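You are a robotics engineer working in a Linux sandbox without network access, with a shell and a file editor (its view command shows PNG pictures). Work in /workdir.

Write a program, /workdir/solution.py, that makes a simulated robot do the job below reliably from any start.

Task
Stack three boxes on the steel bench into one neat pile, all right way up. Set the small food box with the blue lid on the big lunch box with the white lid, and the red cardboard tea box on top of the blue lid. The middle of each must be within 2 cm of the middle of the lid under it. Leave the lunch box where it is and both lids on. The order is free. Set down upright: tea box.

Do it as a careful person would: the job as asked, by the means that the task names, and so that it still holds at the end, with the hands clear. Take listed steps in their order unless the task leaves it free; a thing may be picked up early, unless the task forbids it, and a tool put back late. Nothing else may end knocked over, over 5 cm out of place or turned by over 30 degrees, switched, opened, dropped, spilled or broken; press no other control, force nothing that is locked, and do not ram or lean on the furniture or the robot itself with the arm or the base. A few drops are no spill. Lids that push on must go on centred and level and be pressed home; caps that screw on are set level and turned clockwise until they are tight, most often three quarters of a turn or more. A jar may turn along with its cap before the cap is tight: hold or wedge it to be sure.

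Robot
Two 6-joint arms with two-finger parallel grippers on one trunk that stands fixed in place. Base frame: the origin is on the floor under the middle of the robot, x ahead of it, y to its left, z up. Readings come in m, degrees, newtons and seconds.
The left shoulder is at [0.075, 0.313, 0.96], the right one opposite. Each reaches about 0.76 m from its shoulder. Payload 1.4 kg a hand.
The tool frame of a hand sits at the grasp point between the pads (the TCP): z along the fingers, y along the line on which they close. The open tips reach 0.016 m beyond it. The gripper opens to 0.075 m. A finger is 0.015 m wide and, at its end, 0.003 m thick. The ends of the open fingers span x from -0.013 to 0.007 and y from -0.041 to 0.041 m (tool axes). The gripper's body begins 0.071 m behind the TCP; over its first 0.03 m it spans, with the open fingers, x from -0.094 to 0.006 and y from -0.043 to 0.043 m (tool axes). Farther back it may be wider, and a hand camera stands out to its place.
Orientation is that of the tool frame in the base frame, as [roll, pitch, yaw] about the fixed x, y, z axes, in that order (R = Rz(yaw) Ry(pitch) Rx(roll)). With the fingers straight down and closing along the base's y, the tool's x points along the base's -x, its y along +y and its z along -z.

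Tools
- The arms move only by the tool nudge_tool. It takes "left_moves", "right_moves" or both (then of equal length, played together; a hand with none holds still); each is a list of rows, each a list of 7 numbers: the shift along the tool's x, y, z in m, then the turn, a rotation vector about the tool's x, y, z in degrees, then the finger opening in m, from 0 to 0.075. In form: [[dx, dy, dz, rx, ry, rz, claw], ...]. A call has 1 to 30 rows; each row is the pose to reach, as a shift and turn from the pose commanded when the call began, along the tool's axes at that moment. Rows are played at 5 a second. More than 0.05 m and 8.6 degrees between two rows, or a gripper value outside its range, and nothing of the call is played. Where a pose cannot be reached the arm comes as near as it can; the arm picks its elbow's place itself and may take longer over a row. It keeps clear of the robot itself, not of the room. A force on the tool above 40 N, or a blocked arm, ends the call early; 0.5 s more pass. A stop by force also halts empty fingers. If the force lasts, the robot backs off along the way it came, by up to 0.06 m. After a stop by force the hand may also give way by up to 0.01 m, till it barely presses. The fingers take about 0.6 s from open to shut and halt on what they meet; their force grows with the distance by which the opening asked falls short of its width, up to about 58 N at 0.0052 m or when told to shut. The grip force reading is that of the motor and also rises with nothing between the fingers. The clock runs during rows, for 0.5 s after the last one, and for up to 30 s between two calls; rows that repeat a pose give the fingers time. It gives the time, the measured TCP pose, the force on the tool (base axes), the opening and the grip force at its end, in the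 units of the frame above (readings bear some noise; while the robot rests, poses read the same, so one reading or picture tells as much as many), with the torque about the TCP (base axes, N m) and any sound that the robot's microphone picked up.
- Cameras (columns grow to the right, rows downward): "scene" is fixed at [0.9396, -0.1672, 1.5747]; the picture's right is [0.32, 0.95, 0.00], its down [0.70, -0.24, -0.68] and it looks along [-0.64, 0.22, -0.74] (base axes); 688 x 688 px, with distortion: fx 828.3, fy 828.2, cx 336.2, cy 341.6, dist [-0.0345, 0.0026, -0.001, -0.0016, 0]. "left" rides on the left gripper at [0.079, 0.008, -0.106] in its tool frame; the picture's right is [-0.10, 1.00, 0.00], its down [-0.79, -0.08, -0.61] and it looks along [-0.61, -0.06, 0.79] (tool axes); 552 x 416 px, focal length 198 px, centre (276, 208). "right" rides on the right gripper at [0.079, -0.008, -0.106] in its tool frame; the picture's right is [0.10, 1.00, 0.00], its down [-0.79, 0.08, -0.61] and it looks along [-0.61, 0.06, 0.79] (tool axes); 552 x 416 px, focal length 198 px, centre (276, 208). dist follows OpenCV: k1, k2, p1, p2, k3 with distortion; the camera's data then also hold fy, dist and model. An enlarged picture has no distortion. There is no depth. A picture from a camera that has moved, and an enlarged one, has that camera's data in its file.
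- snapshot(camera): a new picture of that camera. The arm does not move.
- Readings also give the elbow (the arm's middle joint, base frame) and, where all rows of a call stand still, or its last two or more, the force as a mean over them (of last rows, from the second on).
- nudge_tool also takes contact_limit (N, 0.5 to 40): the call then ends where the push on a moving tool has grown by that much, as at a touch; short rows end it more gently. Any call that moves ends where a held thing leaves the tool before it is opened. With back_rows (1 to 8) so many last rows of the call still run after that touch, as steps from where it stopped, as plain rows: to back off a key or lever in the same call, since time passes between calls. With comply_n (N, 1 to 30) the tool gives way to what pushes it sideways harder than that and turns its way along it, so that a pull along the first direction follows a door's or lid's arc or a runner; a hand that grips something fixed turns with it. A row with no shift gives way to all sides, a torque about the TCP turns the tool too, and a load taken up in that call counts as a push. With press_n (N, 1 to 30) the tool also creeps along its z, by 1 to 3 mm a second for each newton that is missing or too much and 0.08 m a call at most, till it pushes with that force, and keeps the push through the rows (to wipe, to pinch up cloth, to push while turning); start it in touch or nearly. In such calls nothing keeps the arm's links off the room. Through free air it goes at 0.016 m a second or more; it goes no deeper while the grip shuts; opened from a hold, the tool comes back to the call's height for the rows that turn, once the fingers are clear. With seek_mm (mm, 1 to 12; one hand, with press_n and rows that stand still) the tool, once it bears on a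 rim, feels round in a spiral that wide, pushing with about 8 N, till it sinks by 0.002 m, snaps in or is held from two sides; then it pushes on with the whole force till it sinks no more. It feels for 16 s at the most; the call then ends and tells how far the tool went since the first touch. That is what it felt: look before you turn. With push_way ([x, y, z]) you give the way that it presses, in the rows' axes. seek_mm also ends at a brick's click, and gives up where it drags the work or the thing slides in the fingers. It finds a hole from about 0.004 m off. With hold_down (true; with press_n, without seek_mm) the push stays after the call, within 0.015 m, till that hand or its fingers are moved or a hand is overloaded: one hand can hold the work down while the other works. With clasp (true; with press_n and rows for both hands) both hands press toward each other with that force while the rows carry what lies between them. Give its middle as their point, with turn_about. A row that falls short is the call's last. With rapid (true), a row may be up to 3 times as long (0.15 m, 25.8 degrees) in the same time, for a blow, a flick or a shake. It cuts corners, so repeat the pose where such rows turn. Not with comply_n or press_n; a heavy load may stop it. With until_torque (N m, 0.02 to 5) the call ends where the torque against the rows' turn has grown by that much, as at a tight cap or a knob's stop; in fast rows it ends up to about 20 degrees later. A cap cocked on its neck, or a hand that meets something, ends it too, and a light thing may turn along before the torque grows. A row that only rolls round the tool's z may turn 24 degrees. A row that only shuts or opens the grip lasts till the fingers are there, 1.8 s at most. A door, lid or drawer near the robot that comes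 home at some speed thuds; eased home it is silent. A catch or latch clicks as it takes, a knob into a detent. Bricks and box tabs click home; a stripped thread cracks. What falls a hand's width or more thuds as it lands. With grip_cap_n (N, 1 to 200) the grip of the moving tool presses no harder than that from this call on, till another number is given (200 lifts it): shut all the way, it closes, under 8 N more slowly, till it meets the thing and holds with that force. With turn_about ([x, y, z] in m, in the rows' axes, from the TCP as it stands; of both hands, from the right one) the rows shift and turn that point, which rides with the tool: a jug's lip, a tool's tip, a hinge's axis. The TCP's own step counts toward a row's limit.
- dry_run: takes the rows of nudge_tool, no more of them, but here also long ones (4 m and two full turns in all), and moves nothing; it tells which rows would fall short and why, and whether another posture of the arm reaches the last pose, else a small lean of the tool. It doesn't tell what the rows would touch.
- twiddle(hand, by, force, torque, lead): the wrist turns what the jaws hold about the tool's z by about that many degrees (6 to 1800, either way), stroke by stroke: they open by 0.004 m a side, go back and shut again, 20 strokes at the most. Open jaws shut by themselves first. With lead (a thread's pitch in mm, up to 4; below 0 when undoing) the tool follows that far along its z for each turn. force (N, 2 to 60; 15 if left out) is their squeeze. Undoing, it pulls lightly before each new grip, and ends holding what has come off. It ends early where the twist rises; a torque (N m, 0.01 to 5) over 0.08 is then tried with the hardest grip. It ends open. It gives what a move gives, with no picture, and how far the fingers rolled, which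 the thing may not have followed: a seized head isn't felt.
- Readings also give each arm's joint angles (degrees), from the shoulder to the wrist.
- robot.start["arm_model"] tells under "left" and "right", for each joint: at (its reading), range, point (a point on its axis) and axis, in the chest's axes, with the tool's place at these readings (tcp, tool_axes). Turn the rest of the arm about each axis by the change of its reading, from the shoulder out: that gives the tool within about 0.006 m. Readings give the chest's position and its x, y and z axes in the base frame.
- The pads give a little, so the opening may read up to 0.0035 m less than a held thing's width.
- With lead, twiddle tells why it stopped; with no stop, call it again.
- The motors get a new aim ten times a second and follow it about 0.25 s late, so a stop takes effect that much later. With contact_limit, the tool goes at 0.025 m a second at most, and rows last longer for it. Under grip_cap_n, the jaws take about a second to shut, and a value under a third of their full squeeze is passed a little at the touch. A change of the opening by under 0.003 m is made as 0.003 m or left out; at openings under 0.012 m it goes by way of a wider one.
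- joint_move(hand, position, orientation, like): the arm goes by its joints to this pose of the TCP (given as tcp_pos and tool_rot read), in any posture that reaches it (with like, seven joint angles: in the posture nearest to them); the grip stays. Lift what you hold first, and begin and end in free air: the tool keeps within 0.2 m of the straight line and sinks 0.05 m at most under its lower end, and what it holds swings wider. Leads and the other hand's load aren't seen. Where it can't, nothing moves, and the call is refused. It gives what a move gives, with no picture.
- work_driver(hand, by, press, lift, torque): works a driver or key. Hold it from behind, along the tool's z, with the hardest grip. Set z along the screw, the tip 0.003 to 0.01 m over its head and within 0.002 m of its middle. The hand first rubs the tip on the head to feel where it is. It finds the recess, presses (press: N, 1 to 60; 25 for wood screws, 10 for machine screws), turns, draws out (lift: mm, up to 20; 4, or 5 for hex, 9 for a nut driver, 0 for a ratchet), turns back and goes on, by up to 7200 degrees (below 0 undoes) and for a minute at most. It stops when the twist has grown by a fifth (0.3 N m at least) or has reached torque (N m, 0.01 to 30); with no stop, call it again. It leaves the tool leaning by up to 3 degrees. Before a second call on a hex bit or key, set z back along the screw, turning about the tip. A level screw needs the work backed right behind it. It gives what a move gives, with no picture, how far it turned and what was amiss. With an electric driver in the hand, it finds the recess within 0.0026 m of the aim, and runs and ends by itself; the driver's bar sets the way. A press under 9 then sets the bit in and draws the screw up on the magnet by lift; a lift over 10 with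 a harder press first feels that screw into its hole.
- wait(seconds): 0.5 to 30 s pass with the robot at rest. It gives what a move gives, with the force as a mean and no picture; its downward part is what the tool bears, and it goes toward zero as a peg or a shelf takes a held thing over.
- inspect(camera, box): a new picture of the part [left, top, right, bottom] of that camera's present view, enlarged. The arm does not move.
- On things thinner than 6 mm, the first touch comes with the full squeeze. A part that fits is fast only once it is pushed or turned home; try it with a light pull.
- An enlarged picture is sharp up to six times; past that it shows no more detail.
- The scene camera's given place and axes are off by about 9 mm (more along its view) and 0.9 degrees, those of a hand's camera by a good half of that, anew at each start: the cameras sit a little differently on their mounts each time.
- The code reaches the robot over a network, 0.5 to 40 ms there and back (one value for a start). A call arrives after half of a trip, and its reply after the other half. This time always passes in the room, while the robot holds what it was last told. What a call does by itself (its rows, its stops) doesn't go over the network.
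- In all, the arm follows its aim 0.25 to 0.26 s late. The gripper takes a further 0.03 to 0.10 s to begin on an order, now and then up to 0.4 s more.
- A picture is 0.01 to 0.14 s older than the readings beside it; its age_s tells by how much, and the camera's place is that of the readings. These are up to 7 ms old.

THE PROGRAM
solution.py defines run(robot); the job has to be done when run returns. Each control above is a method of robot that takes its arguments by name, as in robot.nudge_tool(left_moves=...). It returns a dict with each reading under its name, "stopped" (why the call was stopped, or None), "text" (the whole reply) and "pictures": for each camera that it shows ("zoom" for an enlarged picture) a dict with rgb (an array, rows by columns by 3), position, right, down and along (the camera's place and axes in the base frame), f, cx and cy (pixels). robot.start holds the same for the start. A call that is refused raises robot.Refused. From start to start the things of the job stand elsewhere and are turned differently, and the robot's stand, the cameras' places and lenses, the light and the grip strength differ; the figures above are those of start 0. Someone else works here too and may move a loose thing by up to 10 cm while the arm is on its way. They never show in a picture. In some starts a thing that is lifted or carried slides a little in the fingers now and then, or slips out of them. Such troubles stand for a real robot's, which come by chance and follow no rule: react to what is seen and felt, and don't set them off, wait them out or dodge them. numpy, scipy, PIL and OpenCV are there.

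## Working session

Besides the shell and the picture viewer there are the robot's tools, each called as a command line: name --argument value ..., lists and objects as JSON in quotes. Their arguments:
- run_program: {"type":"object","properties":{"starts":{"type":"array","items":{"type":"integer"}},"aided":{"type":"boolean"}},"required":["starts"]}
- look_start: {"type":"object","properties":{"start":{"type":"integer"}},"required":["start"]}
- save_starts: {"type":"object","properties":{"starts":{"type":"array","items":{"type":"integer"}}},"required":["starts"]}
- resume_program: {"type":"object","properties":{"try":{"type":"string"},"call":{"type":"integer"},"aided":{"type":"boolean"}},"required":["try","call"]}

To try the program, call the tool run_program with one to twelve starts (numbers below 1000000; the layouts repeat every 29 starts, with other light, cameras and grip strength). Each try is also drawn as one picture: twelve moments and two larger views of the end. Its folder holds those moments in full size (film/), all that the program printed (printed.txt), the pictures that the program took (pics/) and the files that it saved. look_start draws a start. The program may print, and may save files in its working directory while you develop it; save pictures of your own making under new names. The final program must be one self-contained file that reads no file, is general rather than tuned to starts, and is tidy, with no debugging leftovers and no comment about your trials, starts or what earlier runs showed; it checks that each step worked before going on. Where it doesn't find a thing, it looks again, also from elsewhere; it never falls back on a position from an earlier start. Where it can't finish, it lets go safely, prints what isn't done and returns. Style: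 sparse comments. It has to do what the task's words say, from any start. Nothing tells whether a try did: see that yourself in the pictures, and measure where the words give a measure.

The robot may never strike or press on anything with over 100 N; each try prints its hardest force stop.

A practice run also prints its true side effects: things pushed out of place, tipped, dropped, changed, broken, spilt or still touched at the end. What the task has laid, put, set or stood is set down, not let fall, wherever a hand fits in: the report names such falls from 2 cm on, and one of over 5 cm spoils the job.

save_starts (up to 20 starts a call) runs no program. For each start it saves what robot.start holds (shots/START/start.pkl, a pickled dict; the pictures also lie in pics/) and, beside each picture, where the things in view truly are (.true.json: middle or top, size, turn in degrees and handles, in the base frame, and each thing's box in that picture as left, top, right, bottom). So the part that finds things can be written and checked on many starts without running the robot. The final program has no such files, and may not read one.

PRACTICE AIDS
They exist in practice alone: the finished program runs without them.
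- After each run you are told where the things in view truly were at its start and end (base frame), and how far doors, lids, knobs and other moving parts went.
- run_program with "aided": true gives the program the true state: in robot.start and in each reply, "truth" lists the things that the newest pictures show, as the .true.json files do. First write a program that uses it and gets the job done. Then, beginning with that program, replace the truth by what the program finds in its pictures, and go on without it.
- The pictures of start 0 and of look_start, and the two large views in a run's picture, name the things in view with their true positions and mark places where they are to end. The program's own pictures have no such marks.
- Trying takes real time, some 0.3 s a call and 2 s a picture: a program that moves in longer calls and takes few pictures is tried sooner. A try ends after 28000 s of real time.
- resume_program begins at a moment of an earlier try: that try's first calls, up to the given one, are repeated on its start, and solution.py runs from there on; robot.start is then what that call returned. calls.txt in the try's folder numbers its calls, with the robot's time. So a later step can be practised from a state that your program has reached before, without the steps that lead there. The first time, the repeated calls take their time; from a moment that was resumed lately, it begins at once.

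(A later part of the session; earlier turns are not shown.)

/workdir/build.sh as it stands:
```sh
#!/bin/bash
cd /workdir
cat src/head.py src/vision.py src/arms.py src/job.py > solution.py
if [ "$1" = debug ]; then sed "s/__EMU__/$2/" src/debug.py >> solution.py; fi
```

```bash
cd /workdir && ./build.sh && awk 'length>120' solution.py | wc -l; grep -n "truth\|debug\|open(\|EMUL\|pickle" solution.py; wc -l solution.py; python -m pyflakes solution.py 2>&1 | head; cp solution.py /tmp/final_062.py; rm -rf /tmp/src_bak_062; cp -r src /tmp/src_bak_062; md5sum solution.py; cat src/vision.py
```

```text
0
1264 solution.py
python3.13: No module named pyflakes
2a4af78980520b07fb8a2039ea69ca92  solution.py
def ring(half_length, half_width, radius, z, steps=6):
    points = []
    for k, (sx, sy) in enumerate([(1, 1), (-1, 1), (-1, -1), (1, -1)]):
        for a in np.radians(90 * k + np.linspace(0, 90, steps)):
            points.append([sx * (half_length - radius) + radius * np.cos(a),
                           sy * (half_width - radius) + radius * np.sin(a), z])
    return np.array(points)


class Shape:
    """The coloured skin of a thing, lofted through rings from the bottom up."""

    def __init__(self, colour, rings, capped=True, blind=None):
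        self.colour, self.blind = colour, blind
        self.points = np.vstack(rings)
        self.half = np.abs(self.points[:, :2]).max(0)
        self.height = self.points[:, 2].max()
        n = len(rings[0])
        self.faces = [[k * n + i, k * n + (i + 1) % n, (k + 1) * n + (i + 1) % n, (k + 1) * n + i]
                      for k in range(len(rings) - 1) for i in range(n)]
        if capped:
            self.faces.append(list(range(len(self.points) - n, len(self.points))))
        corners = [self.points[f] for f in self.faces]
        self.centres = np.array([c.mean(0) for c in corners])
        self.normals = np.array([np.cross(c, np.roll(c, -1, 0)).sum(0) for c in corners])
        owner = {(a, b): k for k, f in enumerate(self.faces) for a, b in zip(f, f[1:] + f[:1])}
        self.edges = np.array([(a, b, k, owner.get((b, a), -1)) for (a, b), k in owner.items()])

    def facing(self, eye):
        return ((eye - self.centres) * self.normals).sum(1) > 0

    def outline(self, eye, spacing):
        """Points and directions along the border of the faces that are seen from eye."""
        front = np.append(self.facing(eye), False)
        edges = self.edges[front[self.edges[:, 2]] & ~front[self.edges[:, 3]]]
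        a, d = self.points[edges[:, 0]], self.points[edges[:, 1]] - self.points[edges[:, 0]]
        length = np.linalg.norm(d, axis=1)
        ends = np.cumsum(length)
        s = np.arange(spacing / 2, ends[-1] if len(ends) else 0, spacing)
        k = np.searchsorted(ends, s)
        along = d[k] / length[k, None]
        points = a[k] + along * (s - ends[k] + length[k])[:, None]
        if self.colour == "white":
            # A shaded skirt leaves the edge of the bright top as the only clear one.
            low = points[:, 2] < self.height - RIM + 1e-6
            points, along = np.vstack([points, points[low] + UP * (RIM - 0.003)]), np.vstack([along, along[low]])
        shown = ~self.blind(*np.abs(points.T))
        return points[shown], along[shown]


def lid(colour, length, width, top, tab):
    a, b, r = length / 2, width / 2, CORNER
    rings = [ring(a - inset, b - inset, r - inset, top - depth)
             for inset, depth in [(0, RIM), (0, 0.004), (0.001, 0.0012), (0.004, 0)]]
    return Shape(colour, rings, blind=lambda x, y, z: (y < tab) & (x > a - 0.01) & (z < top - 0.012))


def finger(side, opening):
    rings = []
    for z, back, thick in [(-0.070, -0.094, 0.023), (-0.055, -0.094, 0.023), (-0.037, -0.052, 0.016),
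                           (-0.012, -0.030, 0.007), (0.016, -0.006, 0.003)]:
        lo, hi = sorted([side * opening / 2, side * (opening / 2 + thick)])
        rings.append(np.array([[0.006, hi, z], [back, hi, z], [back, lo, z], [0.006, lo, z]]))
    return Shape("dark", rings, blind=lambda x, y, z: z > 0.03)


def block(*spans):
    return np.array(list(itertools.product(*spans)))


def hand_parts(opening):
    """Corner points of convex pieces that make up a hand, in its tool frame."""
    parts = [finger(side, opening).points[k:k + 8] for side in (-1, 1) for k in range(0, 16, 4)]
    return parts + [block((-0.094, 0.007), (-0.052, 0.052), (-0.090, -0.060)),
                    block((-0.075, -0.012), (-0.030, 0.030), (-0.180, -0.090))]


CORNER, RIM, RECESS = 0.029, 0.017, 0.004
SHAPES = {
    "lunch box": lid("white", 0.200, 0.135, 0.070, tab=0.040),
    "food box": lid("blue", 0.170, 0.098, 0.068, tab=0.034),
    "tea box": Shape("red", [ring(0.0685, 0.031, 0.002, 0.001, 2), ring(0.0675, 0.029, 0.002, 0.051, 2),
                             ring(0.067, 0.024, 0.002, 0.077, 2)], capped=False,
                     blind=lambda x, y, z: (x > 0.06) & (y < 0.028) & (z < 0.01)),
}
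LUNCH, FOOD, TEA = SHAPES
CAMERA = block((0.070, 0.102), (-0.022, 0.022), (-0.135, -0.103))
FIXED = [1e-6] * 6
WIDE, FINE = (0.012, 0.008, 0.005, 0.003, 0.002, 0.002), (0.004, 0.003, 0.002, 0.002)
ON_PLANE = [0.03, 0.03, 1e-6, 1e-6, 1e-6, 8]
SWELL = 0.7


def ramp(v, lo, hi):
    return np.clip((v - lo) / (hi - lo), 0, 1)


def balanced(rgb):
    """A picture without its colour cast, with its brightest unclipped parts taken for white."""
    pixels = np.clip(rgb[::3, ::3].reshape(-1, 3), 1, None)
    brightness = pixels.min(1) * (pixels.max(1) < 250)
    bright = pixels[brightness >= np.percentile(brightness, 90)]
    white = np.median(bright / bright[:, 1:2], axis=0)
    return np.minimum(rgb / white, 255 / white.max())


def likeness(colour, rgb):
    r, g, b = rgb[..., 0], rgb[..., 1], rgb[..., 2]
    if colour == "blue":
        return ramp((b - r) / (b + r + 20), 0.02, 0.14) * ramp((b - g) / (b + g + 20), 0.01, 0.045)
    if colour == "red":
        return ramp((r - g) / (r + g + 15), 0.13, 0.38) * ramp((g - b) / (r + 15), 0.18, 0.08)
    if colour == "white":
        return ramp(g, 60, 190) * ramp((rgb.max(-1) - rgb.min(-1)) / (g + 20), 0.30, 0.16)
    return ramp(rgb.mean(-1), 150, 20)


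class View:
    """A picture with the pose of its camera (x right, y down, z along the view)."""

    def __init__(self, picture):
        self.rgb = balanced(np.asarray(picture["rgb"], np.float32))
        self.f = np.array([picture["f"], picture.get("fy", picture["f"])], float)
        self.centre = np.array([picture["cx"], picture["cy"]], float) - 0.5
        self.dist = picture.get("dist")
        axes = np.column_stack([picture["right"], picture["down"], picture["along"]])
        self.pose = Pose(picture["position"], Rotation.from_matrix(axes).as_matrix())
        self.slack, self.pivot = FIXED, None
        self.free = np.ones(self.rgb.shape[:2], np.float32)
        self.likes = {shape.colour: likeness(shape.colour, self.rgb[::2, ::2]) for shape in SHAPES.values()}

    def camera(self):
        return Body(self.pose, self.slack, pivot=self.pivot)

    def at(self, pose):
        view = copy.copy(self)
        view.pose = pose
        return view

    def project(self, points, pose=None):
        d = (pose or self.pose).inv()(points)
        uv = d[..., :2] / np.maximum(d[..., 2:], 1e-3)
        if self.dist is not None:
            k1, k2, p1, p2, _ = self.dist
            x, y = np.clip(uv[..., 0], -1, 1), np.clip(uv[..., 1], -1, 1)
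            r2 = x * x + y * y
            k = k1 * r2 + k2 * r2 * r2
            uv = uv + np.stack([x * k + 2 * p1 * x * y + p2 * (r2 + 2 * x * x),
                                y * k + p1 * (r2 + 2 * y * y) + 2 * p2 * x * y], -1)
        return np.clip(uv * self.f + self.centre, -2e4, 2e4)

    def on_plane(self, pixel, z):
        ray = self.pose.R @ np.append((pixel - self.centre) / self.f, 1.0)
        return self.pose.p + ray * (z - self.pose.p[2]) / min(ray[2], -1e-3)

    def sample(self, image, pixels):
        pixels = pixels.astype(np.float32)
        return cv2.remap(image, pixels[..., 0], pixels[..., 1], cv2.INTER_LINEAR)

    def without(self, hulls):
        view = copy.copy(self)
        view.free = self.free.copy()
        for points in hulls:
            view.hide(points)
        return view

    def hide(self, points, margin=2):
        points = points[self.pose.inv()(points)[:, 2] > 0.01]
        if len(points) > 2:
            hull = cv2.convexHull(self.project(points).astype(np.int32))
            cv2.fillConvexPoly(self.free, hull, 0.0)
            cv2.polylines(self.free, [hull], True, 0.0, 2 * margin + 1)

    def silhouette(self, shape, pose, camera=None):
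        """The shape's pixels, at half the picture's size."""
        camera = camera or self.pose
        mask = np.zeros(self.free[::2, ::2].shape, np.uint8)
        if camera.inv()(pose(shape.points))[:, 2].min() < 0.02:
            return mask
        pixels = np.round(self.project(pose(shape.points), camera) * 4).astype(np.int32)
        for k in np.flatnonzero(shape.facing(pose.inv()(camera.p))):
            cv2.fillConvexPoly(mask, pixels[shape.faces[k]], 1, shift=3)
        return mask


def find_edges(view, camera, shape, pose, reach):
    """Search for the colour's edge across the outline.

    Returns, for each point: its place, the way across, a pixel's size there, the distance to the edge,
    how clear the edge is and how well the point is in view.
    """
    local, along = shape.outline(pose.inv()(camera.p), 0.003)
    points = pose(local)
    if len(points) == 0:
        return points, points, *np.zeros((4, 0))
    pixels = view.project(points, camera)
    slopes = np.stack([view.project(points + 1e-4 * e, camera) - pixels for e in np.eye(3)], -1) / 1e-4
    tangent = np.einsum("nij,nj->ni", slopes, along @ pose.R.T)
    length = np.linalg.norm(tangent, axis=1) + 1e-9
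    tangent /= length[:, None]
    normal = np.column_stack([-tangent[:, 1], tangent[:, 0]])
    gradient = np.einsum("ni,nij->nj", normal, slopes)
    scale = np.linalg.norm(gradient, axis=1) + 1e-9
    pitch = np.clip(0.0005 * scale, 0.5, 1.5)
    half = int(np.clip(reach * np.median(scale / pitch), 3, 60))
    steps = np.arange(-half - 5, half + 6)
    line = pixels[:, None] + (steps[None] * pitch[:, None])[..., None] * normal[:, None]
    rgb = sum(view.sample(view.rgb, line + k * (pitch[:, None] * tangent)[:, None]) for k in (-3, -1.5, 0, 1.5, 3)) / 5
    free = view.sample(view.free, line) > 0.99
    like = likeness(shape.colour, rgb)
    change = np.linalg.norm(gaussian_filter1d(rgb, 1.0, axis=1, order=1), axis=2)
    i = np.arange(5, len(steps) - 5)
    inside = (like[:, i - 3] + like[:, i - 5]) / 2
    drop = inside - (like[:, i + 3] + like[:, i + 5]) / 2
    strength = change[:, i] ** 2 / (change[:, i] ** 2 + 20)
    score = strength * inside * (0.5 + 0.5 * np.clip(3 * drop, -1, 1) if shape.colour == "white" else drop)
    score *= (change[:, i] >= change[:, i - 1]) & (change[:, i] >= change[:, i + 1])
    score *= free[:, i - 5] & free[:, i] & free[:, i + 5]
    best = (score * (1 - 0.5 * (steps[i] / half) ** 2)).argmax(1)
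    rows, j = np.arange(len(best)), best + 5
    lo, mid, hi = change[rows, j - 1], change[rows, j], change[rows, j + 1]
    offset = (steps[j] + np.clip(0.5 * (lo - hi) / np.minimum(lo - 2 * mid + hi, -1e-6), -0.5, 0.5)) * pitch
    seen = free[:, half + 5] * np.clip(length / scale, 0, 1)
    clear = ramp(score[rows, best], 0.04, 0.22) * seen
    return points, gradient / scale[:, None], 1 / scale, offset / scale, clear, seen


class Body:
    """A pose that a fit may adjust, about a pivot and within a slack in x, y, z (m) and about them (degrees).

    Pose, pivot, slack and the likeliest pose are given in the frame of the body that carries this one.
    """

    def __init__(self, pose, slack=FIXED, carrier=None, pivot=None, likeliest=None):
        self.local, self.carrier, self.likeliest = pose, carrier, likeliest or pose
        self.slack = np.array(slack) * np.repeat([1, np.pi / 180], 3)
        self.pivot = np.zeros(3) if pivot is None else self.likeliest.inv()(pivot)
        self.chain = [self] + (carrier.chain if carrier else [])

    @property
    def frame(self):
        return self.carrier.pose if self.carrier else ORIGIN

    @property
    def pose(self):
        return self.frame * self.local

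    def strain(self):
        shift = self.local(self.pivot) - self.likeliest(self.pivot)
        return np.append(shift, np.radians(rotvec(self.local.R @ self.likeliest.R.T))) / self.slack

    def sway(self, points, ways):
        """How far points that ride on this body go along their ways for each slack's worth of change."""
        R = self.frame.R
        return np.hstack([ways @ R, np.cross(points - self.pose(self.pivot), ways) @ R]) * self.slack

    def adjust(self, step):
        step = step * self.slack
        self.local = self.local.turned(turn(np.degrees(step[3:])), self.local(self.pivot)).shifted(step[:3])


def fit(sights, reaches=WIDE):
    """Adjust cameras and things to the pictures' edges; a sight is (view, camera, shape, thing).

    Returns, for each sight, how many points of the outline met an edge and how many were in view.
    """
    bodies = list(dict.fromkeys(body for _, camera, _, thing in sights for body in camera.chain + thing.chain))
    for reach in reaches:
        rows, gaps, weights, spans = [], [], [], []
        for (view, camera, shape, thing), own in zip(sights, np.eye(len(sights))):
            points, ways, pixel, gap, weight, seen = find_edges(view, camera.pose, shape, thing.pose, reach)
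            sways = [((body in thing.chain) - (body in camera.chain)) * body.sway(points, ways) for body in bodies]
            # Blur and glare swell or shrink a whole outline, which must not be taken for a change of distance.
            rows.append(np.hstack(sways + [np.outer(SWELL * pixel, own)]))
            gaps.append(gap)
            weights.append(weight)
            spans.append(seen)
        J, gap, weight = np.vstack(rows), np.concatenate(gaps), np.concatenate(weights)
        strain = np.concatenate([body.strain() for body in bodies] + [np.zeros(len(sights))])
        step = np.zeros(len(strain))
        for tolerance in reach * np.array([1.0, 0.6, 0.4, 0.3, 0.25, 0.25]):
            w = weight / (1 + ((gap - J @ step) / tolerance) ** 2) ** 2 / max(0.0015, reach / 3) ** 2
            step = np.linalg.solve(J.T @ (J * w[:, None]) + np.eye(len(step)), J.T @ (w * gap) - strain)
        for body, part in zip(bodies, step[:-len(sights)].reshape(-1, 6)):
            body.adjust(part)
    return np.array([[w @ np.exp(-(g / 0.003) ** 4), s.sum()] for g, w, s in zip(gaps, weights, spans)])


def support(counts):
    met, seen = np.reshape(counts, (-1, 2)).sum(0)
    return met / (seen + 15)


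def find_lid(view, shape, base, near=None, count=3):
    """Rough upright poses of a lid, best first, from a top view of the picture."""
    cell = 0.003
    xs, ys = np.arange(0.18, 0.82, cell), np.arange(-0.70, 0.60, cell)
    if near is not None:
        xs, ys = (np.arange(c - 0.3, c + 0.3, cell) for c in near[:2])
    grid = np.stack([*np.meshgrid(xs, ys), np.full((len(ys), len(xs)), base + shape.height - 0.004)], -1)
    pixels = view.project(grid)
    rgb = view.sample(cv2.GaussianBlur(view.rgb, (0, 0), 1.0), pixels)
    free = cv2.erode((view.sample(view.free, pixels) > 0.99).astype(np.float32), np.ones((3, 3)))
    like = likeness(shape.colour, rgb)
    gx, gy = (cv2.Sobel(rgb, cv2.CV_32F, dx, 1 - dx) / 8 for dx in (1, 0))
    size = np.sqrt((gx * gx + gy * gy).sum(2))
    edge = size / (size + 6) * free
    cos2, sin2 = (gx * gx - gy * gy).sum(2) / (size ** 2 + 1), (2 * gx * gy).sum(2) / (size ** 2 + 1)
    plain = ramp(like, 0.1, 0.6 if shape.colour == "blue" else 1.0) * (1 - ramp(size, 10, 30)) * free
    n = int((np.hypot(*shape.half) + 0.015) / cell)
    u, v = np.meshgrid(*[np.arange(-n, n + 1) * cell] * 2)

    def mean(image, kernel):
        return cv2.filter2D(image, -1, (kernel / np.abs(kernel).sum()).astype(np.float32),
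                            borderType=cv2.BORDER_CONSTANT)

    best, best_yaw = np.zeros_like(like), np.zeros_like(like)
    for yaw in range(0, 180, 6):
        d = outline_distance(np.stack([u, v], -1) @ turn([0, 0, yaw])[:2, :2], shape.half, CORNER)
        rim, core = np.exp(-(d / 0.004) ** 2), 1.0 * (d < -0.006)
        way = 2 * np.arctan2(*np.gradient(d))
        shown = mean(free, core)
        filled = mean(plain, core) / (shown + 0.05)
        border = mean(edge * cos2, rim * np.cos(way)) * np.abs(rim * np.cos(way)).sum() / rim.sum()
        border += mean(edge * sin2, rim * np.sin(way)) * np.abs(rim * np.sin(way)).sum() / rim.sum()
        score = filled ** 2 * np.maximum(border, 0) / (mean(free, rim) + 0.25) * (shown > 0.2)
        best_yaw[score > best] = yaw
        best = np.maximum(best, score)
    if near is not None:
        best *= np.linalg.norm(grid[..., :2] - near[:2], axis=-1) < 0.18
    found, least = [], max(0.02, 0.65 * best.max())
    for _ in range(count):
        i, j = np.unravel_index(best.argmax(), best.shape)
        if best[i, j] > least:
            found.append(Pose.upright(xs[j], ys[i], base, best_yaw[i, j]))
        cv2.circle(best, (int(j), int(i)), 10, 0, -1)
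    return found


def outline_distance(xy, half, radius):
    q = np.abs(xy) - (np.asarray(half) - radius)
    return np.linalg.norm(np.maximum(q, 0), axis=-1) + np.minimum(q.max(-1), 0) - radius


def find_tea(view, base):
    """Rough upright poses of the tea box at the largest red patches."""
    red = cv2.morphologyEx((likeness("red", view.rgb) * view.free > 0.6).astype(np.uint8),
                           cv2.MORPH_CLOSE, np.ones((5, 5), np.uint8))
    _, _, stats, centres = cv2.connectedComponentsWithStats(red)
    areas, found = stats[1:, cv2.CC_STAT_AREA], []
    for k in [k for k in np.argsort(-areas)[:3] if areas[k] > max(60, areas.max() / 5)]:
        x, y, _ = view.on_plane(centres[k + 1], base + 0.045)
        if 0.15 < x < 0.85 and abs(y) < 0.75:
            found += [pose for yaw in range(0, 180, 15) for pose in around(Pose.upright(x, y, base, yaw), 0.06, 0.015)]
    return found


def around(pose, reach, step, angles=(0,)):
    steps = np.arange(-round(reach / step), round(reach / step) + 1) * step
    return [Pose(pose.p + [dx, dy, 0], turn([0, 0, angle]) @ pose.R)
            for dx in steps for dy in steps for angle in angles if np.hypot(dx, dy) <= reach + 1e-6]


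def contrast(view, shape, pose):
    """How well the silhouette stands out from its surroundings in the shape's colour."""
    inside = view.silhouette(shape, pose)
    x, y, w, h = cv2.boundingRect(inside)
    window = np.s_[max(y - 6, 0):y + h + 6, max(x - 6, 0):x + w + 6]
    like, free, inside = view.likes[shape.colour][window], view.free[::2, ::2][window], inside[window]
    outside = (cv2.dilate(inside, np.ones((11, 11), np.uint8)) - inside) * free
    inside = inside * free
    return (like * inside).sum() / (inside.sum() + 50) - (like * outside).sum() / (outside.sum() + 1)


def shortlist(views, shape, poses, count):
    return sorted(poses, key=lambda pose: -sum(contrast(view, shape, pose) for view in views))[:count]


Match = namedtuple("Match", "quality pose", defaults=(0.0, None))


def better(favoured, other, margin=1.0):
    return other if other.quality > margin * favoured.quality else favoured


def colour_match(views, cameras, shape, pose):
    """How well the silhouettes are filled with the shape's colour and, for red, how little of it is left over."""
    area = inside = nearby = 0
    for view, camera in zip(views, cameras):
        mask, free = view.silhouette(shape, pose, camera), view.free[::2, ::2]
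        like = ramp(view.likes[shape.colour], 0.1, 0.5) * free
        area, inside = area + (mask * free).sum(), inside + (mask * like).sum()
        nearby += (cv2.dilate(mask, np.ones((25, 25), np.uint8)) * like).sum()
    share = inside / (nearby + 1) if shape.colour == "red" else 1
    return ramp(inside / (area + 30), 0.2, 0.6) * ramp(share, 0.3, 0.85)


def match(views, shape, poses, reaches=WIDE):
    """The best fit of a standing thing from several first guesses."""
    best = Match()
    for guess in poses:
        cameras, thing = [view.camera() for view in views], Body(guess, ON_PLANE)
        counts = fit([(view, camera, shape, thing) for view, camera in zip(views, cameras)], reaches)
        quality = support(counts) * colour_match(views, [camera.pose for camera in cameras], shape, thing.pose)
        best = better(best, Match(quality, thing.pose))
    return best
```

run_program --starts '[5036,5037,5038,5040,5041,5042,5044,5045,5046,5047,5048,5049]'

```text
start 5036: the program ran to its end; ended at 151 s after 146 calls; force stops 0; side effects: none; picture: runs/062_start5036/film.png
truly, at the start (base frame, m): food box middle [0.43, 0.22, 0.83], turned -90.0 degrees; lid middle [0.44, -0.01, 0.861], turned -90.0 degrees; tea box middle [0.459, -0.209, 0.839], turned 0.0 degrees; lid middle [0.43, 0.22, 0.859], turned -90.0 degrees; handleless tea cup middle [0.585, -0.335, 0.839], turned -90.0 degrees; tumbler middle [0.6, -0.25, 0.846], turned -90.0 degrees; teapot lid middle [0.62, -0.458, 0.903], turned 80.0 degrees; mug middle [0.6, -0.125, 0.847], turned -70.0 degrees; teapot middle [0.62, -0.46, 0.847], turned 80.0 degrees; lunch box middle [0.44, -0.01, 0.831], turned -90.0 degrees; toaster browning dial middle [0.697, -0.24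, 0.838], turned to 100.0 degrees (shut 0.0, open 250.0); toaster cancel button middle [0.7, -0.18, 0.838], slid to -0.0 (shut 0.0, open 0.002); top bench unit drawer middle [0.597, -0.022, 0.688], slid to 0.0 (shut 0.0, open 0.605); measuring jug middle [0.8, -0.385, 0.862], turned 10.0 degrees; mug middle [0.66, -0.01, 0.847], turned -120.0 degrees; toaster lever middle [0.806, -0.21, 0.926], slid to -0.0 (shut 0.0, open 0.076)
truly, at the end (base frame, m): food box middle [0.442, -0.012, 0.896], turned -89.0 degrees; lid middle [0.44, -0.01, 0.861], turned -90.0 degrees; tea box middle [0.443, -0.01, 0.973], turned 91.0 degrees; lid middle [0.442, -0.012, 0.925], turned -89.0 degrees; teapot lid middle [0.62, -0.458, 0.903], turned 80.0 degrees
truly, parts that move: toaster browning dial turns from 0 (shut) to 250 (open) degrees: 100 at the start, 100 to 100 on the way, 100 at the end; toaster cancel button slides from 0 (shut) to 2 (open) mm: -0 at the start, -0 to -0 on the way, -0 at the end; top bench unit drawer slides from 0 (shut) to 605 (open) mm: 0 at the start, 0 to 0 on the way, 0 at the end; toaster lever slides from 0 (shut) to 76 (open) mm: -0 at the start, -0 to -0 on the way, -0 at the end; kettle switch turns from 0 (shut) to 14 (open) degrees: 0 at the start, 0 to 0 on the way, 0 at the end
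Done: the food box stands on the lunch box, 1 mm from the middle.
Done: the tea box stands on the food box, 6 mm from the middle.

start 5037: the program ran to its end; ended at 135 s after 140 calls; force stops 0; side effects: none; picture: runs/062_start5037/film.png
truly, at the start (base frame, m): food box middle [0.43, 0.22, 0.83], turned -90.0 degrees; lid middle [0.44, -0.01, 0.861], turned -90.0 degrees; tea box middle [0.426, -0.269, 0.839], turned 2.0 degrees; lid middle [0.43, 0.22, 0.859], turned -90.0 degrees; handleless tea cup middle [0.585, -0.335, 0.839], turned -90.0 degrees; tumbler middle [0.6, -0.25, 0.846], turned -90.0 degrees; teapot lid middle [0.62, -0.458, 0.903], turned 80.0 degrees; mug middle [0.6, -0.125, 0.847], turned -70.0 degrees; teapot middle [0.62, -0.46, 0.847], turned 80.0 degrees; lunch box middle [0.44, -0.01, 0.831], turned -90.0 degrees; top bench unit drawer middle [0.597, -0.022, 0.688], slid to 0.0 (shut 0.0, open 0.605); mug middle [0.66, -0.01, 0.847], turned -120.0 degrees; measuring jug middle [0.8, -0.385, 0.862], turned 10.0 degrees; toaster lever middle [0.806, -0.21, 0.926], slid to -0.0 (shut 0.0, open 0.076); handleless tea cup middle [0.755, -0.055, 0.839], turned -90.0 degrees; toaster middle [0.837, -0.21, 0.895], turned -90.0 degrees
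truly, at the end (base frame, m): food box middle [0.444, -0.011, 0.896], turned -90.0 degrees; lid middle [0.44, -0.01, 0.861], turned -90.0 degrees; tea box middle [0.446, -0.004, 0.973], turned 90.0 degrees; lid middle [0.444, -0.011, 0.925], turned -90.0 degrees
truly, parts that move: top bench unit drawer slides from 0 (shut) to 605 (open) mm: 0 at the start, 0 to 0 on the way, 0 at the end; toaster lever slides from 0 (shut) to 76 (open) mm: -0 at the start, -0 to -0 on the way, -0 at the end; second bench unit drawer slides from 0 (shut) to 605 (open) mm: 0 at the start, 0 to 0 on the way, 0 at the end; kettle switch turns from 0 (shut) to 14 (open) degrees: 0 at the start, 0 to 0 on the way, 0 at the end; toaster browning dial turns from 0 (shut) to 250 (open) degrees: 100 at the start, 100 to 100 on the way, 100 at the end; toaster cancel button slides from 0 (shut) to 2 (open) mm: -0 at the start, -0 to -0 on the way, -0 at the end; kettle lid turns from 0 (shut) to 82 (open) degrees: -0 at the start, -0 to -0 on the way, -0 at the end
Done: the food box stands on the lunch box, 3 mm from the middle.
Done: the tea box stands on the food box, 6 mm from the middle.

start 5038: the program ran to its end; ended at 147 s after 144 calls; force stops 0; side effects: none; picture: runs/062_start5038/film.png
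truly, at the start (base frame, m): food box middle [0.48, 0.22, 0.83], turned -90.0 degrees; lid middle [0.49, -0.01, 0.861], turned -90.0 degrees; tea box middle [0.494, -0.16, 0.839], turned 0.0 degrees; lid middle [0.48, 0.22, 0.859], turned -90.0 degrees; handleless tea cup middle [0.635, -0.335, 0.839], turned -90.0 degrees; tumbler middle [0.65, -0.25, 0.846], turned -90.0 degrees; lunch box middle [0.49, -0.01, 0.831], turned -90.0 degrees; mug middle [0.65, -0.125, 0.847], turned -70.0 degrees; teapot lid middle [0.67, -0.458, 0.903], turned 80.0 degrees; teapot middle [0.67, -0.46, 0.847], turned 80.0 degrees; top bench unit drawer middle [0.647, -0.022, 0.688], slid to 0.0 (shut 0.0, open 0.605); mug middle [0.71, -0.01, 0.847], turned -120.0 degrees
truly, at the end (base frame, m): food box middle [0.492, -0.011, 0.896], turned -87.0 degrees; lid middle [0.49, -0.01, 0.861], turned -90.0 degrees; tea box middle [0.494, -0.006, 0.973], turned 92.0 degrees; lid middle [0.492, -0.011, 0.925], turned -87.0 degrees
truly, parts that move: top bench unit drawer slides from 0 (shut) to 605 (open) mm: 0 at the start, 0 to 0 on the way, 0 at the end; kettle switch turns from 0 (shut) to 14 (open) degrees: 0 at the start, 0 to 0 on the way, 0 at the end; second bench unit drawer slides from 0 (shut) to 605 (open) mm: 0 at the start, 0 to 0 on the way, 0 at the end; toaster browning dial turns from 0 (shut) to 250 (open) degrees: 100 at the start, 100 to 100 on the way, 100 at the end; toaster lever slides from 0 (shut) to 76 (open) mm: -0 at the start, -0 to -0 on the way, -0 at the end; toaster cancel button slides from 0 (shut) to 2 (open) mm: -0 at the start, -0 to -0 on the way, -0 at the end; kettle lid turns from 0 (shut) to 82 (open) degrees: -0 at the start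, -0 to -0 on the way, -0 at the end
Done: the food box stands on the lunch box, 2 mm from the middle.
Done: the tea box stands on the food box, 9 mm from the middle.

start 5040: the simulator could not run this start; take another

start 5041: the program ran to its end; ended at 192 s after 189 calls; force stops 0; side effects: none; picture: runs/062_start5041/film.png
truly, at the start (base frame, m): food box middle [0.48, 0.22, 0.83], turned -90.0 degrees; lid middle [0.49, -0.01, 0.861], turned -90.0 degrees; tea box middle [0.469, -0.196, 0.839], turned 0.0 degrees; lid middle [0.48, 0.22, 0.859], turned -90.0 degrees; handleless tea cup middle [0.635, -0.335, 0.839], turned -90.0 degrees; tumbler middle [0.65, -0.25, 0.846], turned -90.0 degrees; lunch box middle [0.49, -0.01, 0.831], turned -90.0 degrees; teapot lid middle [0.67, -0.458, 0.903], turned 80.0 degrees; mug middle [0.65, -0.125, 0.847], turned -70.0 degrees; teapot middle [0.67, -0.46, 0.847], turned 80.0 degrees; top bench unit drawer middle [0.647, -0.022, 0.688], slid to 0.0 (shut 0.0, open 0.605); mug middle [0.71, -0.01, 0.847], turned -120.0 degrees
truly, at the end (base frame, m): food box middle [0.493, -0.011, 0.896], turned -89.0 degrees; lid middle [0.49, -0.01, 0.861], turned -90.0 degrees; tea box middle [0.496, -0.002, 0.973], turned 91.0 degrees; lid middle [0.493, -0.011, 0.925], turned -89.0 degrees
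truly, parts that move: top bench unit drawer slides from 0 (shut) to 605 (open) mm: 0 at the start, 0 to 0 on the way, 0 at the end; kettle switch turns from 0 (shut) to 14 (open) degrees: 0 at the start, 0 to 0 on the way, 0 at the end; second bench unit drawer slides from 0 (shut) to 605 (open) mm: 0 at the start, 0 to 0 on the way, 0 at the end; toaster browning dial turns from 0 (shut) to 250 (open) degrees: 100 at the start, 100 to 100 on the way, 100 at the end; toaster lever slides from 0 (shut) to 76 (open) mm: -0 at the start, -0 to -0 on the way, -0 at the end; toaster cancel button slides from 0 (shut) to 2 (open) mm: -0 at the start, -0 to -0 on the way, -0 at the end; kettle lid turns from 0 (shut) to 82 (open) degrees: -0 at the start, -0 to -0 on the way, -0 at the end
Looking again: the right arm was stopped (stopped in row 6 (right hand): the held thing left the tool; the commanded pose is now the measured one).
Done: the food box stands on the lunch box, 3 mm from the middle.
Done: the tea box stands on the food box, 11 mm from the middle.

start 5042: the program ran to its end; ended at 149 s after 155 calls; force stops 0; side effects: none; picture: runs/062_start5042/film.png
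truly, at the start (base frame, m): food box middle [0.48, 0.27, 0.83], turned -90.0 degrees; lid middle [0.49, 0.04, 0.861], turned -90.0 degrees; tea box middle [0.508, -0.225, 0.839], turned 0.0 degrees; lid middle [0.48, 0.27, 0.859], turned -90.0 degrees; handleless tea cup middle [0.635, -0.285, 0.839], turned -90.0 degrees; tumbler middle [0.65, -0.2, 0.846], turned -90.0 degrees; teapot lid middle [0.67, -0.408, 0.903], turned 80.0 degrees; teapot middle [0.67, -0.41, 0.847], turned 80.0 degrees; mug middle [0.65, -0.075, 0.847], turned -70.0 degrees; lunch box middle [0.49, 0.04, 0.831], turned -90.0 degrees; toaster browning dial middle [0.747, -0.19, 0.838], turned to 100.0 degrees (shut 0.0, open 250.0); toaster cancel button middle [0.75, -0.13, 0.838], slid to -0.0 (shut 0.0, open 0.002); measuring jug middle [0.85, -0.335, 0.862], turned 10.0 degrees
truly, at the end (base frame, m): food box middle [0.493, 0.039, 0.896], turned -89.0 degrees; lid middle [0.49, 0.04, 0.861], turned -90.0 degrees; tea box middle [0.493, 0.04, 0.973], turned 86.0 degrees; lid middle [0.493, 0.039, 0.925], turned -89.0 degrees
truly, parts that move: toaster browning dial turns from 0 (shut) to 250 (open) degrees: 100 at the start, 100 to 100 on the way, 100 at the end; toaster cancel button slides from 0 (shut) to 2 (open) mm: -0 at the start, -0 to -0 on the way, -0 at the end; top bench unit drawer slides from 0 (shut) to 605 (open) mm: 0 at the start, 0 to 0 on the way, 0 at the end; kettle switch turns from 0 (shut) to 14 (open) degrees: 0 at the start, 0 to 0 on the way, 0 at the end; toaster lever slides from 0 (shut) to 76 (open) mm: -0 at the start, -0 to -0 on the way, -0 at the end
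Done: the food box stands on the lunch box, 3 mm from the middle.
Done: the tea box stands on the food box, 3 mm from the middle.

start 5044: the program ran to its end; ended at 234 s after 231 calls; force stops 0; side effects: none; picture: runs/062_start5044/film.png
truly, at the start (base frame, m): food box middle [0.43, 0.17, 0.83], turned -90.0 degrees; lid middle [0.44, -0.06, 0.861], turned -90.0 degrees; tea box middle [0.396, -0.387, 0.839], turned 0.0 degrees; lid middle [0.43, 0.17, 0.859], turned -90.0 degrees; lunch box middle [0.44, -0.06, 0.831], turned -90.0 degrees; mug middle [0.6, -0.175, 0.847], turned -70.0 degrees; tumbler middle [0.6, -0.3, 0.846], turned -90.0 degrees; sponge middle [0.62, 0.265, 0.816]
truly, at the end (base frame, m): food box middle [0.441, -0.06, 0.896], turned -89.0 degrees; lid middle [0.44, -0.06, 0.861], turned -90.0 degrees; tea box middle [0.442, -0.053, 0.973], turned 91.0 degrees; lid middle [0.441, -0.06, 0.925], turned -89.0 degrees; teapot lid middle [0.62, -0.508, 0.903], turned 80.0 degrees
truly, parts that move: top bench unit drawer slides from 0 (shut) to 605 (open) mm: 0 at the start, 0 to 0 on the way, 0 at the end; kettle switch turns from 0 (shut) to 14 (open) degrees: 0 at the start, 0 to 0 on the way, 0 at the end; second bench unit drawer slides from 0 (shut) to 605 (open) mm: 0 at the start, 0 to 0 on the way, 0 at the end; toaster browning dial turns from 0 (shut) to 250 (open) degrees: 100 at the start, 100 to 100 on the way, 100 at the end; toaster lever slides from 0 (shut) to 76 (open) mm: -0 at the start, -0 to -0 on the way, -0 at the end; toaster cancel button slides from 0 (shut) to 2 (open) mm: -0 at the start, -0 to -0 on the way, -0 at the end; kettle lid turns from 0 (shut) to 82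 (open) degrees: -0 at the start, -0 to -0 on the way, -0 at the end
Looking again: the right arm was stopped (stopped in row 7 (right hand): the held thing left the tool; the commanded pose is now the measured one).
Looking again: the right arm was stopped (stopped in row 10 (right hand): the held thing left the tool; the commanded pose is now the measured one).
Done: the food box stands on the lunch box, 1 mm from the middle.
Done: the tea box stands on the food box, 8 mm from the middle.

start 5045: the program ran to its end; ended at 145 s after 150 calls; force stops 0; side effects: none; picture: runs/062_start5045/film.png
truly, at the start (base frame, m): food box middle [0.48, 0.17, 0.83], turned -90.0 degrees; lid middle [0.49, -0.06, 0.861], turned -90.0 degrees; tea box middle [0.387, -0.31, 0.839], turned 0.0 degrees; lid middle [0.48, 0.17, 0.859], turned -90.0 degrees; lunch box middle [0.49, -0.06, 0.831], turned -90.0 degrees; mug middle [0.65, -0.175, 0.847], turned -70.0 degrees; tumbler middle [0.65, -0.3, 0.846], turned -90.0 degrees
truly, at the end (base frame, m): food box middle [0.489, -0.057, 0.896], turned -89.0 degrees; lid middle [0.49, -0.06, 0.861], turned -90.0 degrees; tea box middle [0.491, -0.057, 0.973], turned 90.0 degrees; lid middle [0.489, -0.057, 0.925], turned -89.0 degrees
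truly, parts that move: toaster cancel button slides from 0 (shut) to 2 (open) mm: -0 at the start, -0 to -0 on the way, -0 at the end; top bench unit drawer slides from 0 (shut) to 605 (open) mm: 0 at the start, 0 to 0 on the way, 0 at the end; second bench unit drawer slides from 0 (shut) to 605 (open) mm: 0 at the start, 0 to 0 on the way, 0 at the end; kettle switch turns from 0 (shut) to 14 (open) degrees: 0 at the start, 0 to 0 on the way, 0 at the end; toaster browning dial turns from 0 (shut) to 250 (open) degrees: 100 at the start, 100 to 100 on the way, 100 at the end; toaster lever slides from 0 (shut) to 76 (open) mm: -0 at the start, -0 to -0 on the way, -0 at the end
Done: the food box stands on the lunch box, 5 mm from the middle.
Done: the tea box stands on the food box, 2 mm from the middle.

start 5046: the program ran to its end; ended at 261 s after 247 calls; force stops 0; side effects: none; picture: runs/062_start5046/film.png
truly, at the start (base frame, m): food box middle [0.48, 0.22, 0.83], turned -90.0 degrees; lid middle [0.49, -0.01, 0.861], turned -90.0 degrees; tea box middle [0.509, -0.169, 0.839], turned 0.0 degrees; lid middle [0.48, 0.22, 0.859], turned -90.0 degrees; handleless tea cup middle [0.635, -0.335, 0.839], turned -90.0 degrees; tumbler middle [0.65, -0.25, 0.846], turned -90.0 degrees; lunch box middle [0.49, -0.01, 0.831], turned -90.0 degrees; mug middle [0.65, -0.125, 0.847], turned -70.0 degrees; teapot lid middle [0.67, -0.458, 0.903], turned 80.0 degrees; teapot middle [0.67, -0.46, 0.847], turned 80.0 degrees; toaster browning dial middle [0.747, -0.24, 0.838], turned to 100.0 degrees (shut 0.0, open 250.0); toaster cancel button middle [0.75, -0.18, 0.838], slid to -0.0 (shut 0.0, open 0.002); top bench unit drawer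 middle [0.647, -0.022, 0.688], slid to 0.0 (shut 0.0, open 0.605); mug middle [0.71, -0.01, 0.847], turned -120.0 degrees
truly, at the end (base frame, m): food box middle [0.494, -0.011, 0.896], turned -87.0 degrees; lid middle [0.49, -0.01, 0.861], turned -90.0 degrees; tea box middle [0.496, -0.008, 0.973], turned 92.0 degrees; lid middle [0.494, -0.011, 0.925], turned -87.0 degrees
truly, parts that move: toaster browning dial turns from 0 (shut) to 250 (open) degrees: 100 at the start, 100 to 100 on the way, 100 at the end; toaster cancel button slides from 0 (shut) to 2 (open) mm: -0 at the start, -0 to -0 on the way, -0 at the end; top bench unit drawer slides from 0 (shut) to 605 (open) mm: 0 at the start, 0 to 0 on the way, 0 at the end; toaster lever slides from 0 (shut) to 76 (open) mm: -0 at the start, -0 to -0 on the way, -0 at the end; second bench unit drawer slides from 0 (shut) to 605 (open) mm: 0 at the start, 0 to 0 on the way, 0 at the end; kettle switch turns from 0 (shut) to 14 (open) degrees: 0 at the start, 0 to 0 on the way, 0 at the end
Looking again: the tea box has slid in the fingers.
Looking again: the right arm was stopped (stopped in row 6 (right hand): the held thing left the tool; the commanded pose is now the measured one).
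Done: the food box stands on the lunch box, 4 mm from the middle.
Done: the tea box stands on the food box, 8 mm from the middle.

start 5047: the program ran to its end; ended at 199 s after 203 calls; force stops 0; side effects: none; picture: runs/062_start5047/film.png
truly, at the start (base frame, m): food box middle [0.48, 0.22, 0.83], turned -90.0 degrees; lid middle [0.49, -0.01, 0.861], turned -90.0 degrees; tea box middle [0.478, -0.315, 0.839], turned 0.0 degrees; lid middle [0.48, 0.22, 0.859], turned -90.0 degrees; handleless tea cup middle [0.635, -0.335, 0.839], turned -90.0 degrees; lunch box middle [0.49, -0.01, 0.831], turned -90.0 degrees; tumbler middle [0.65, -0.25, 0.846], turned -90.0 degrees; mug middle [0.65, -0.125, 0.847], turned -70.0 degrees; teapot lid middle [0.67, -0.458, 0.903], turned 80.0 degrees; teapot middle [0.67, -0.46, 0.847], turned 80.0 degrees; toaster browning dial middle [0.747, -0.24, 0.838], turned to 100.0 degrees (shut 0.0, open 250.0)
truly, at the end (base frame, m): food box middle [0.492, -0.011, 0.896], turned -90.0 degrees; lid middle [0.49, -0.01, 0.861], turned -90.0 degrees; tea box middle [0.494, -0.006, 0.973], turned 90.0 degrees; lid middle [0.492, -0.011, 0.925], turned -90.0 degrees
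truly, parts that move: toaster browning dial turns from 0 (shut) to 250 (open) degrees: 100 at the start, 100 to 100 on the way, 100 at the end; toaster cancel button slides from 0 (shut) to 2 (open) mm: -0 at the start, -0 to -0 on the way, -0 at the end; top bench unit drawer slides from 0 (shut) to 605 (open) mm: 0 at the start, 0 to 0 on the way, 0 at the end; kettle switch turns from 0 (shut) to 14 (open) degrees: 0 at the start, 0 to 0 on the way, 0 at the end; second bench unit drawer slides from 0 (shut) to 605 (open) mm: 0 at the start, 0 to 0 on the way, 0 at the end; toaster lever slides from 0 (shut) to 76 (open) mm: -0 at the start, -0 to -0 on the way, -0 at the end
Looking again: the right arm was stopped (stopped in row 9 (right hand): the held thing left the tool; the commanded pose is now the measured one).
Done: the food box stands on the lunch box, 1 mm from the middle.
Done: the tea box stands on the food box, 6 mm from the middle.

start 5048: the program ran to its end; ended at 141 s after 154 calls; force stops 0; side effects: none; picture: runs/062_start5048/film.png
truly, at the start (base frame, m): food box middle [0.43, 0.22, 0.83], turned -90.0 degrees; lid middle [0.44, -0.01, 0.861], turned -90.0 degrees; tea box middle [0.407, -0.264, 0.839], turned 0.0 degrees; lid middle [0.43, 0.22, 0.859], turned -90.0 degrees; lunch box middle [0.44, -0.01, 0.831], turned -90.0 degrees; mug middle [0.6, -0.125, 0.847], turned -70.0 degrees; tumbler middle [0.6, -0.25, 0.846], turned -90.0 degrees; handleless tea cup middle [0.585, -0.335, 0.839], turned -90.0 degrees
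truly, at the end (base frame, m): food box middle [0.441, -0.012, 0.896], turned -88.0 degrees; lid middle [0.44, -0.01, 0.861], turned -90.0 degrees; tea box middle [0.439, -0.005, 0.973], turned 93.0 degrees; lid middle [0.441, -0.012, 0.925], turned -88.0 degrees; teapot lid middle [0.62, -0.458, 0.903], turned 80.0 degrees
truly, parts that move: toaster cancel button slides from 0 (shut) to 2 (open) mm: -0 at the start, -0 to -0 on the way, -0 at the end; toaster browning dial turns from 0 (shut) to 250 (open) degrees: 100 at the start, 100 to 100 on the way, 100 at the end; top bench unit drawer slides from 0 (shut) to 605 (open) mm: 0 at the start, 0 to 0 on the way, 0 at the end; kettle switch turns from 0 (shut) to 14 (open) degrees: 0 at the start, 0 to 0 on the way, 0 at the end; second bench unit drawer slides from 0 (shut) to 605 (open) mm: 0 at the start, 0 to 0 on the way, 0 at the end; toaster lever slides from 0 (shut) to 76 (open) mm: -0 at the start, -0 to -0 on the way, -0 at the end
Done: the food box stands on the lunch box, 2 mm from the middle.
Done: the tea box stands on the food box, 12 mm from the middle.

start 5049: the program ran to its end; ended at 145 s after 149 calls; force stops 0; side effects: none; picture: runs/062_start5049/film.png
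truly, at the start (base frame, m): food box middle [0.48, 0.22, 0.83], turned -90.0 degrees; lid middle [0.49, -0.01, 0.861], turned -90.0 degrees; tea box middle [0.47, -0.247, 0.839], turned 0.0 degrees; lid middle [0.48, 0.22, 0.859], turned -90.0 degrees; handleless tea cup middle [0.635, -0.335, 0.839], turned -90.0 degrees; lunch box middle [0.49, -0.01, 0.831], turned -90.0 degrees; tumbler middle [0.65, -0.25, 0.846], turned -90.0 degrees; mug middle [0.65, -0.125, 0.847], turned -70.0 degrees; teapot lid middle [0.67, -0.458, 0.903], turned 80.0 degrees; teapot middle [0.67, -0.46, 0.847], turned 80.0 degrees; toaster browning dial middle [0.747, -0.24, 0.838], turned to 100.0 degrees (shut 0.0, open 250.0)
truly, at the end (base frame, m): food box middle [0.493, -0.011, 0.896], turned -89.0 degrees; lid middle [0.49, -0.01, 0.861], turned -90.0 degrees; tea box middle [0.494, -0.009, 0.973], turned 91.0 degrees; lid middle [0.493, -0.011, 0.925], turned -89.0 degrees
truly, parts that move: toaster browning dial turns from 0 (shut) to 250 (open) degrees: 100 at the start, 100 to 100 on the way, 100 at the end; toaster cancel button slides from 0 (shut) to 2 (open) mm: -0 at the start, -0 to -0 on the way, -0 at the end; top bench unit drawer slides from 0 (shut) to 605 (open) mm: 0 at the start, 0 to 0 on the way, 0 at the end; second bench unit drawer slides from 0 (shut) to 605 (open) mm: 0 at the start, 0 to 0 on the way, 0 at the end; kettle switch turns from 0 (shut) to 14 (open) degrees: 0 at the start, 0 to 0 on the way, 0 at the end; toaster lever slides from 0 (shut) to 76 (open) mm: -0 at the start, -0 to -0 on the way, -0 at the end; kettle lid turns from 0 (shut) to 82 (open) degrees: -0 at the start, -0 to -0 on the way, -0 at the end
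Done: the food box stands on the lunch box, 3 mm from the middle.
Done: the tea box stands on the food box, 3 mm from the middle.
```

```bash
cd /workdir; ls runs/062_start5044 runs/062_start5044/film; for s in 5041 5044 5046 5047; do echo == $s; grep -n -B6 -A3 "left the tool" runs/062_start$s/calls.txt | cut -c1-220; done; head -5 runs/062_start5041/calls.txt | cut -c1-300
```

```text
runs/062_start5044:
calls.txt
film
film.png
pics
printed.txt
solution.py

runs/062_start5044/film:
00_0s.png
01_26s.png
02_49s.png
03_62s.png
04_87s.png
05_113s.png
06_135s.png
07_164s.png
08_191s.png
09_199s.png
10_217s.png
11_234s.png
== 5041
== 5044
== 5046
== 5047
1 1.4 s nudge_tool
2 3.7 s nudge_tool
3 5.0 s nudge_tool
4 6.1 s joint_move
5 6.1 s snapshot
```

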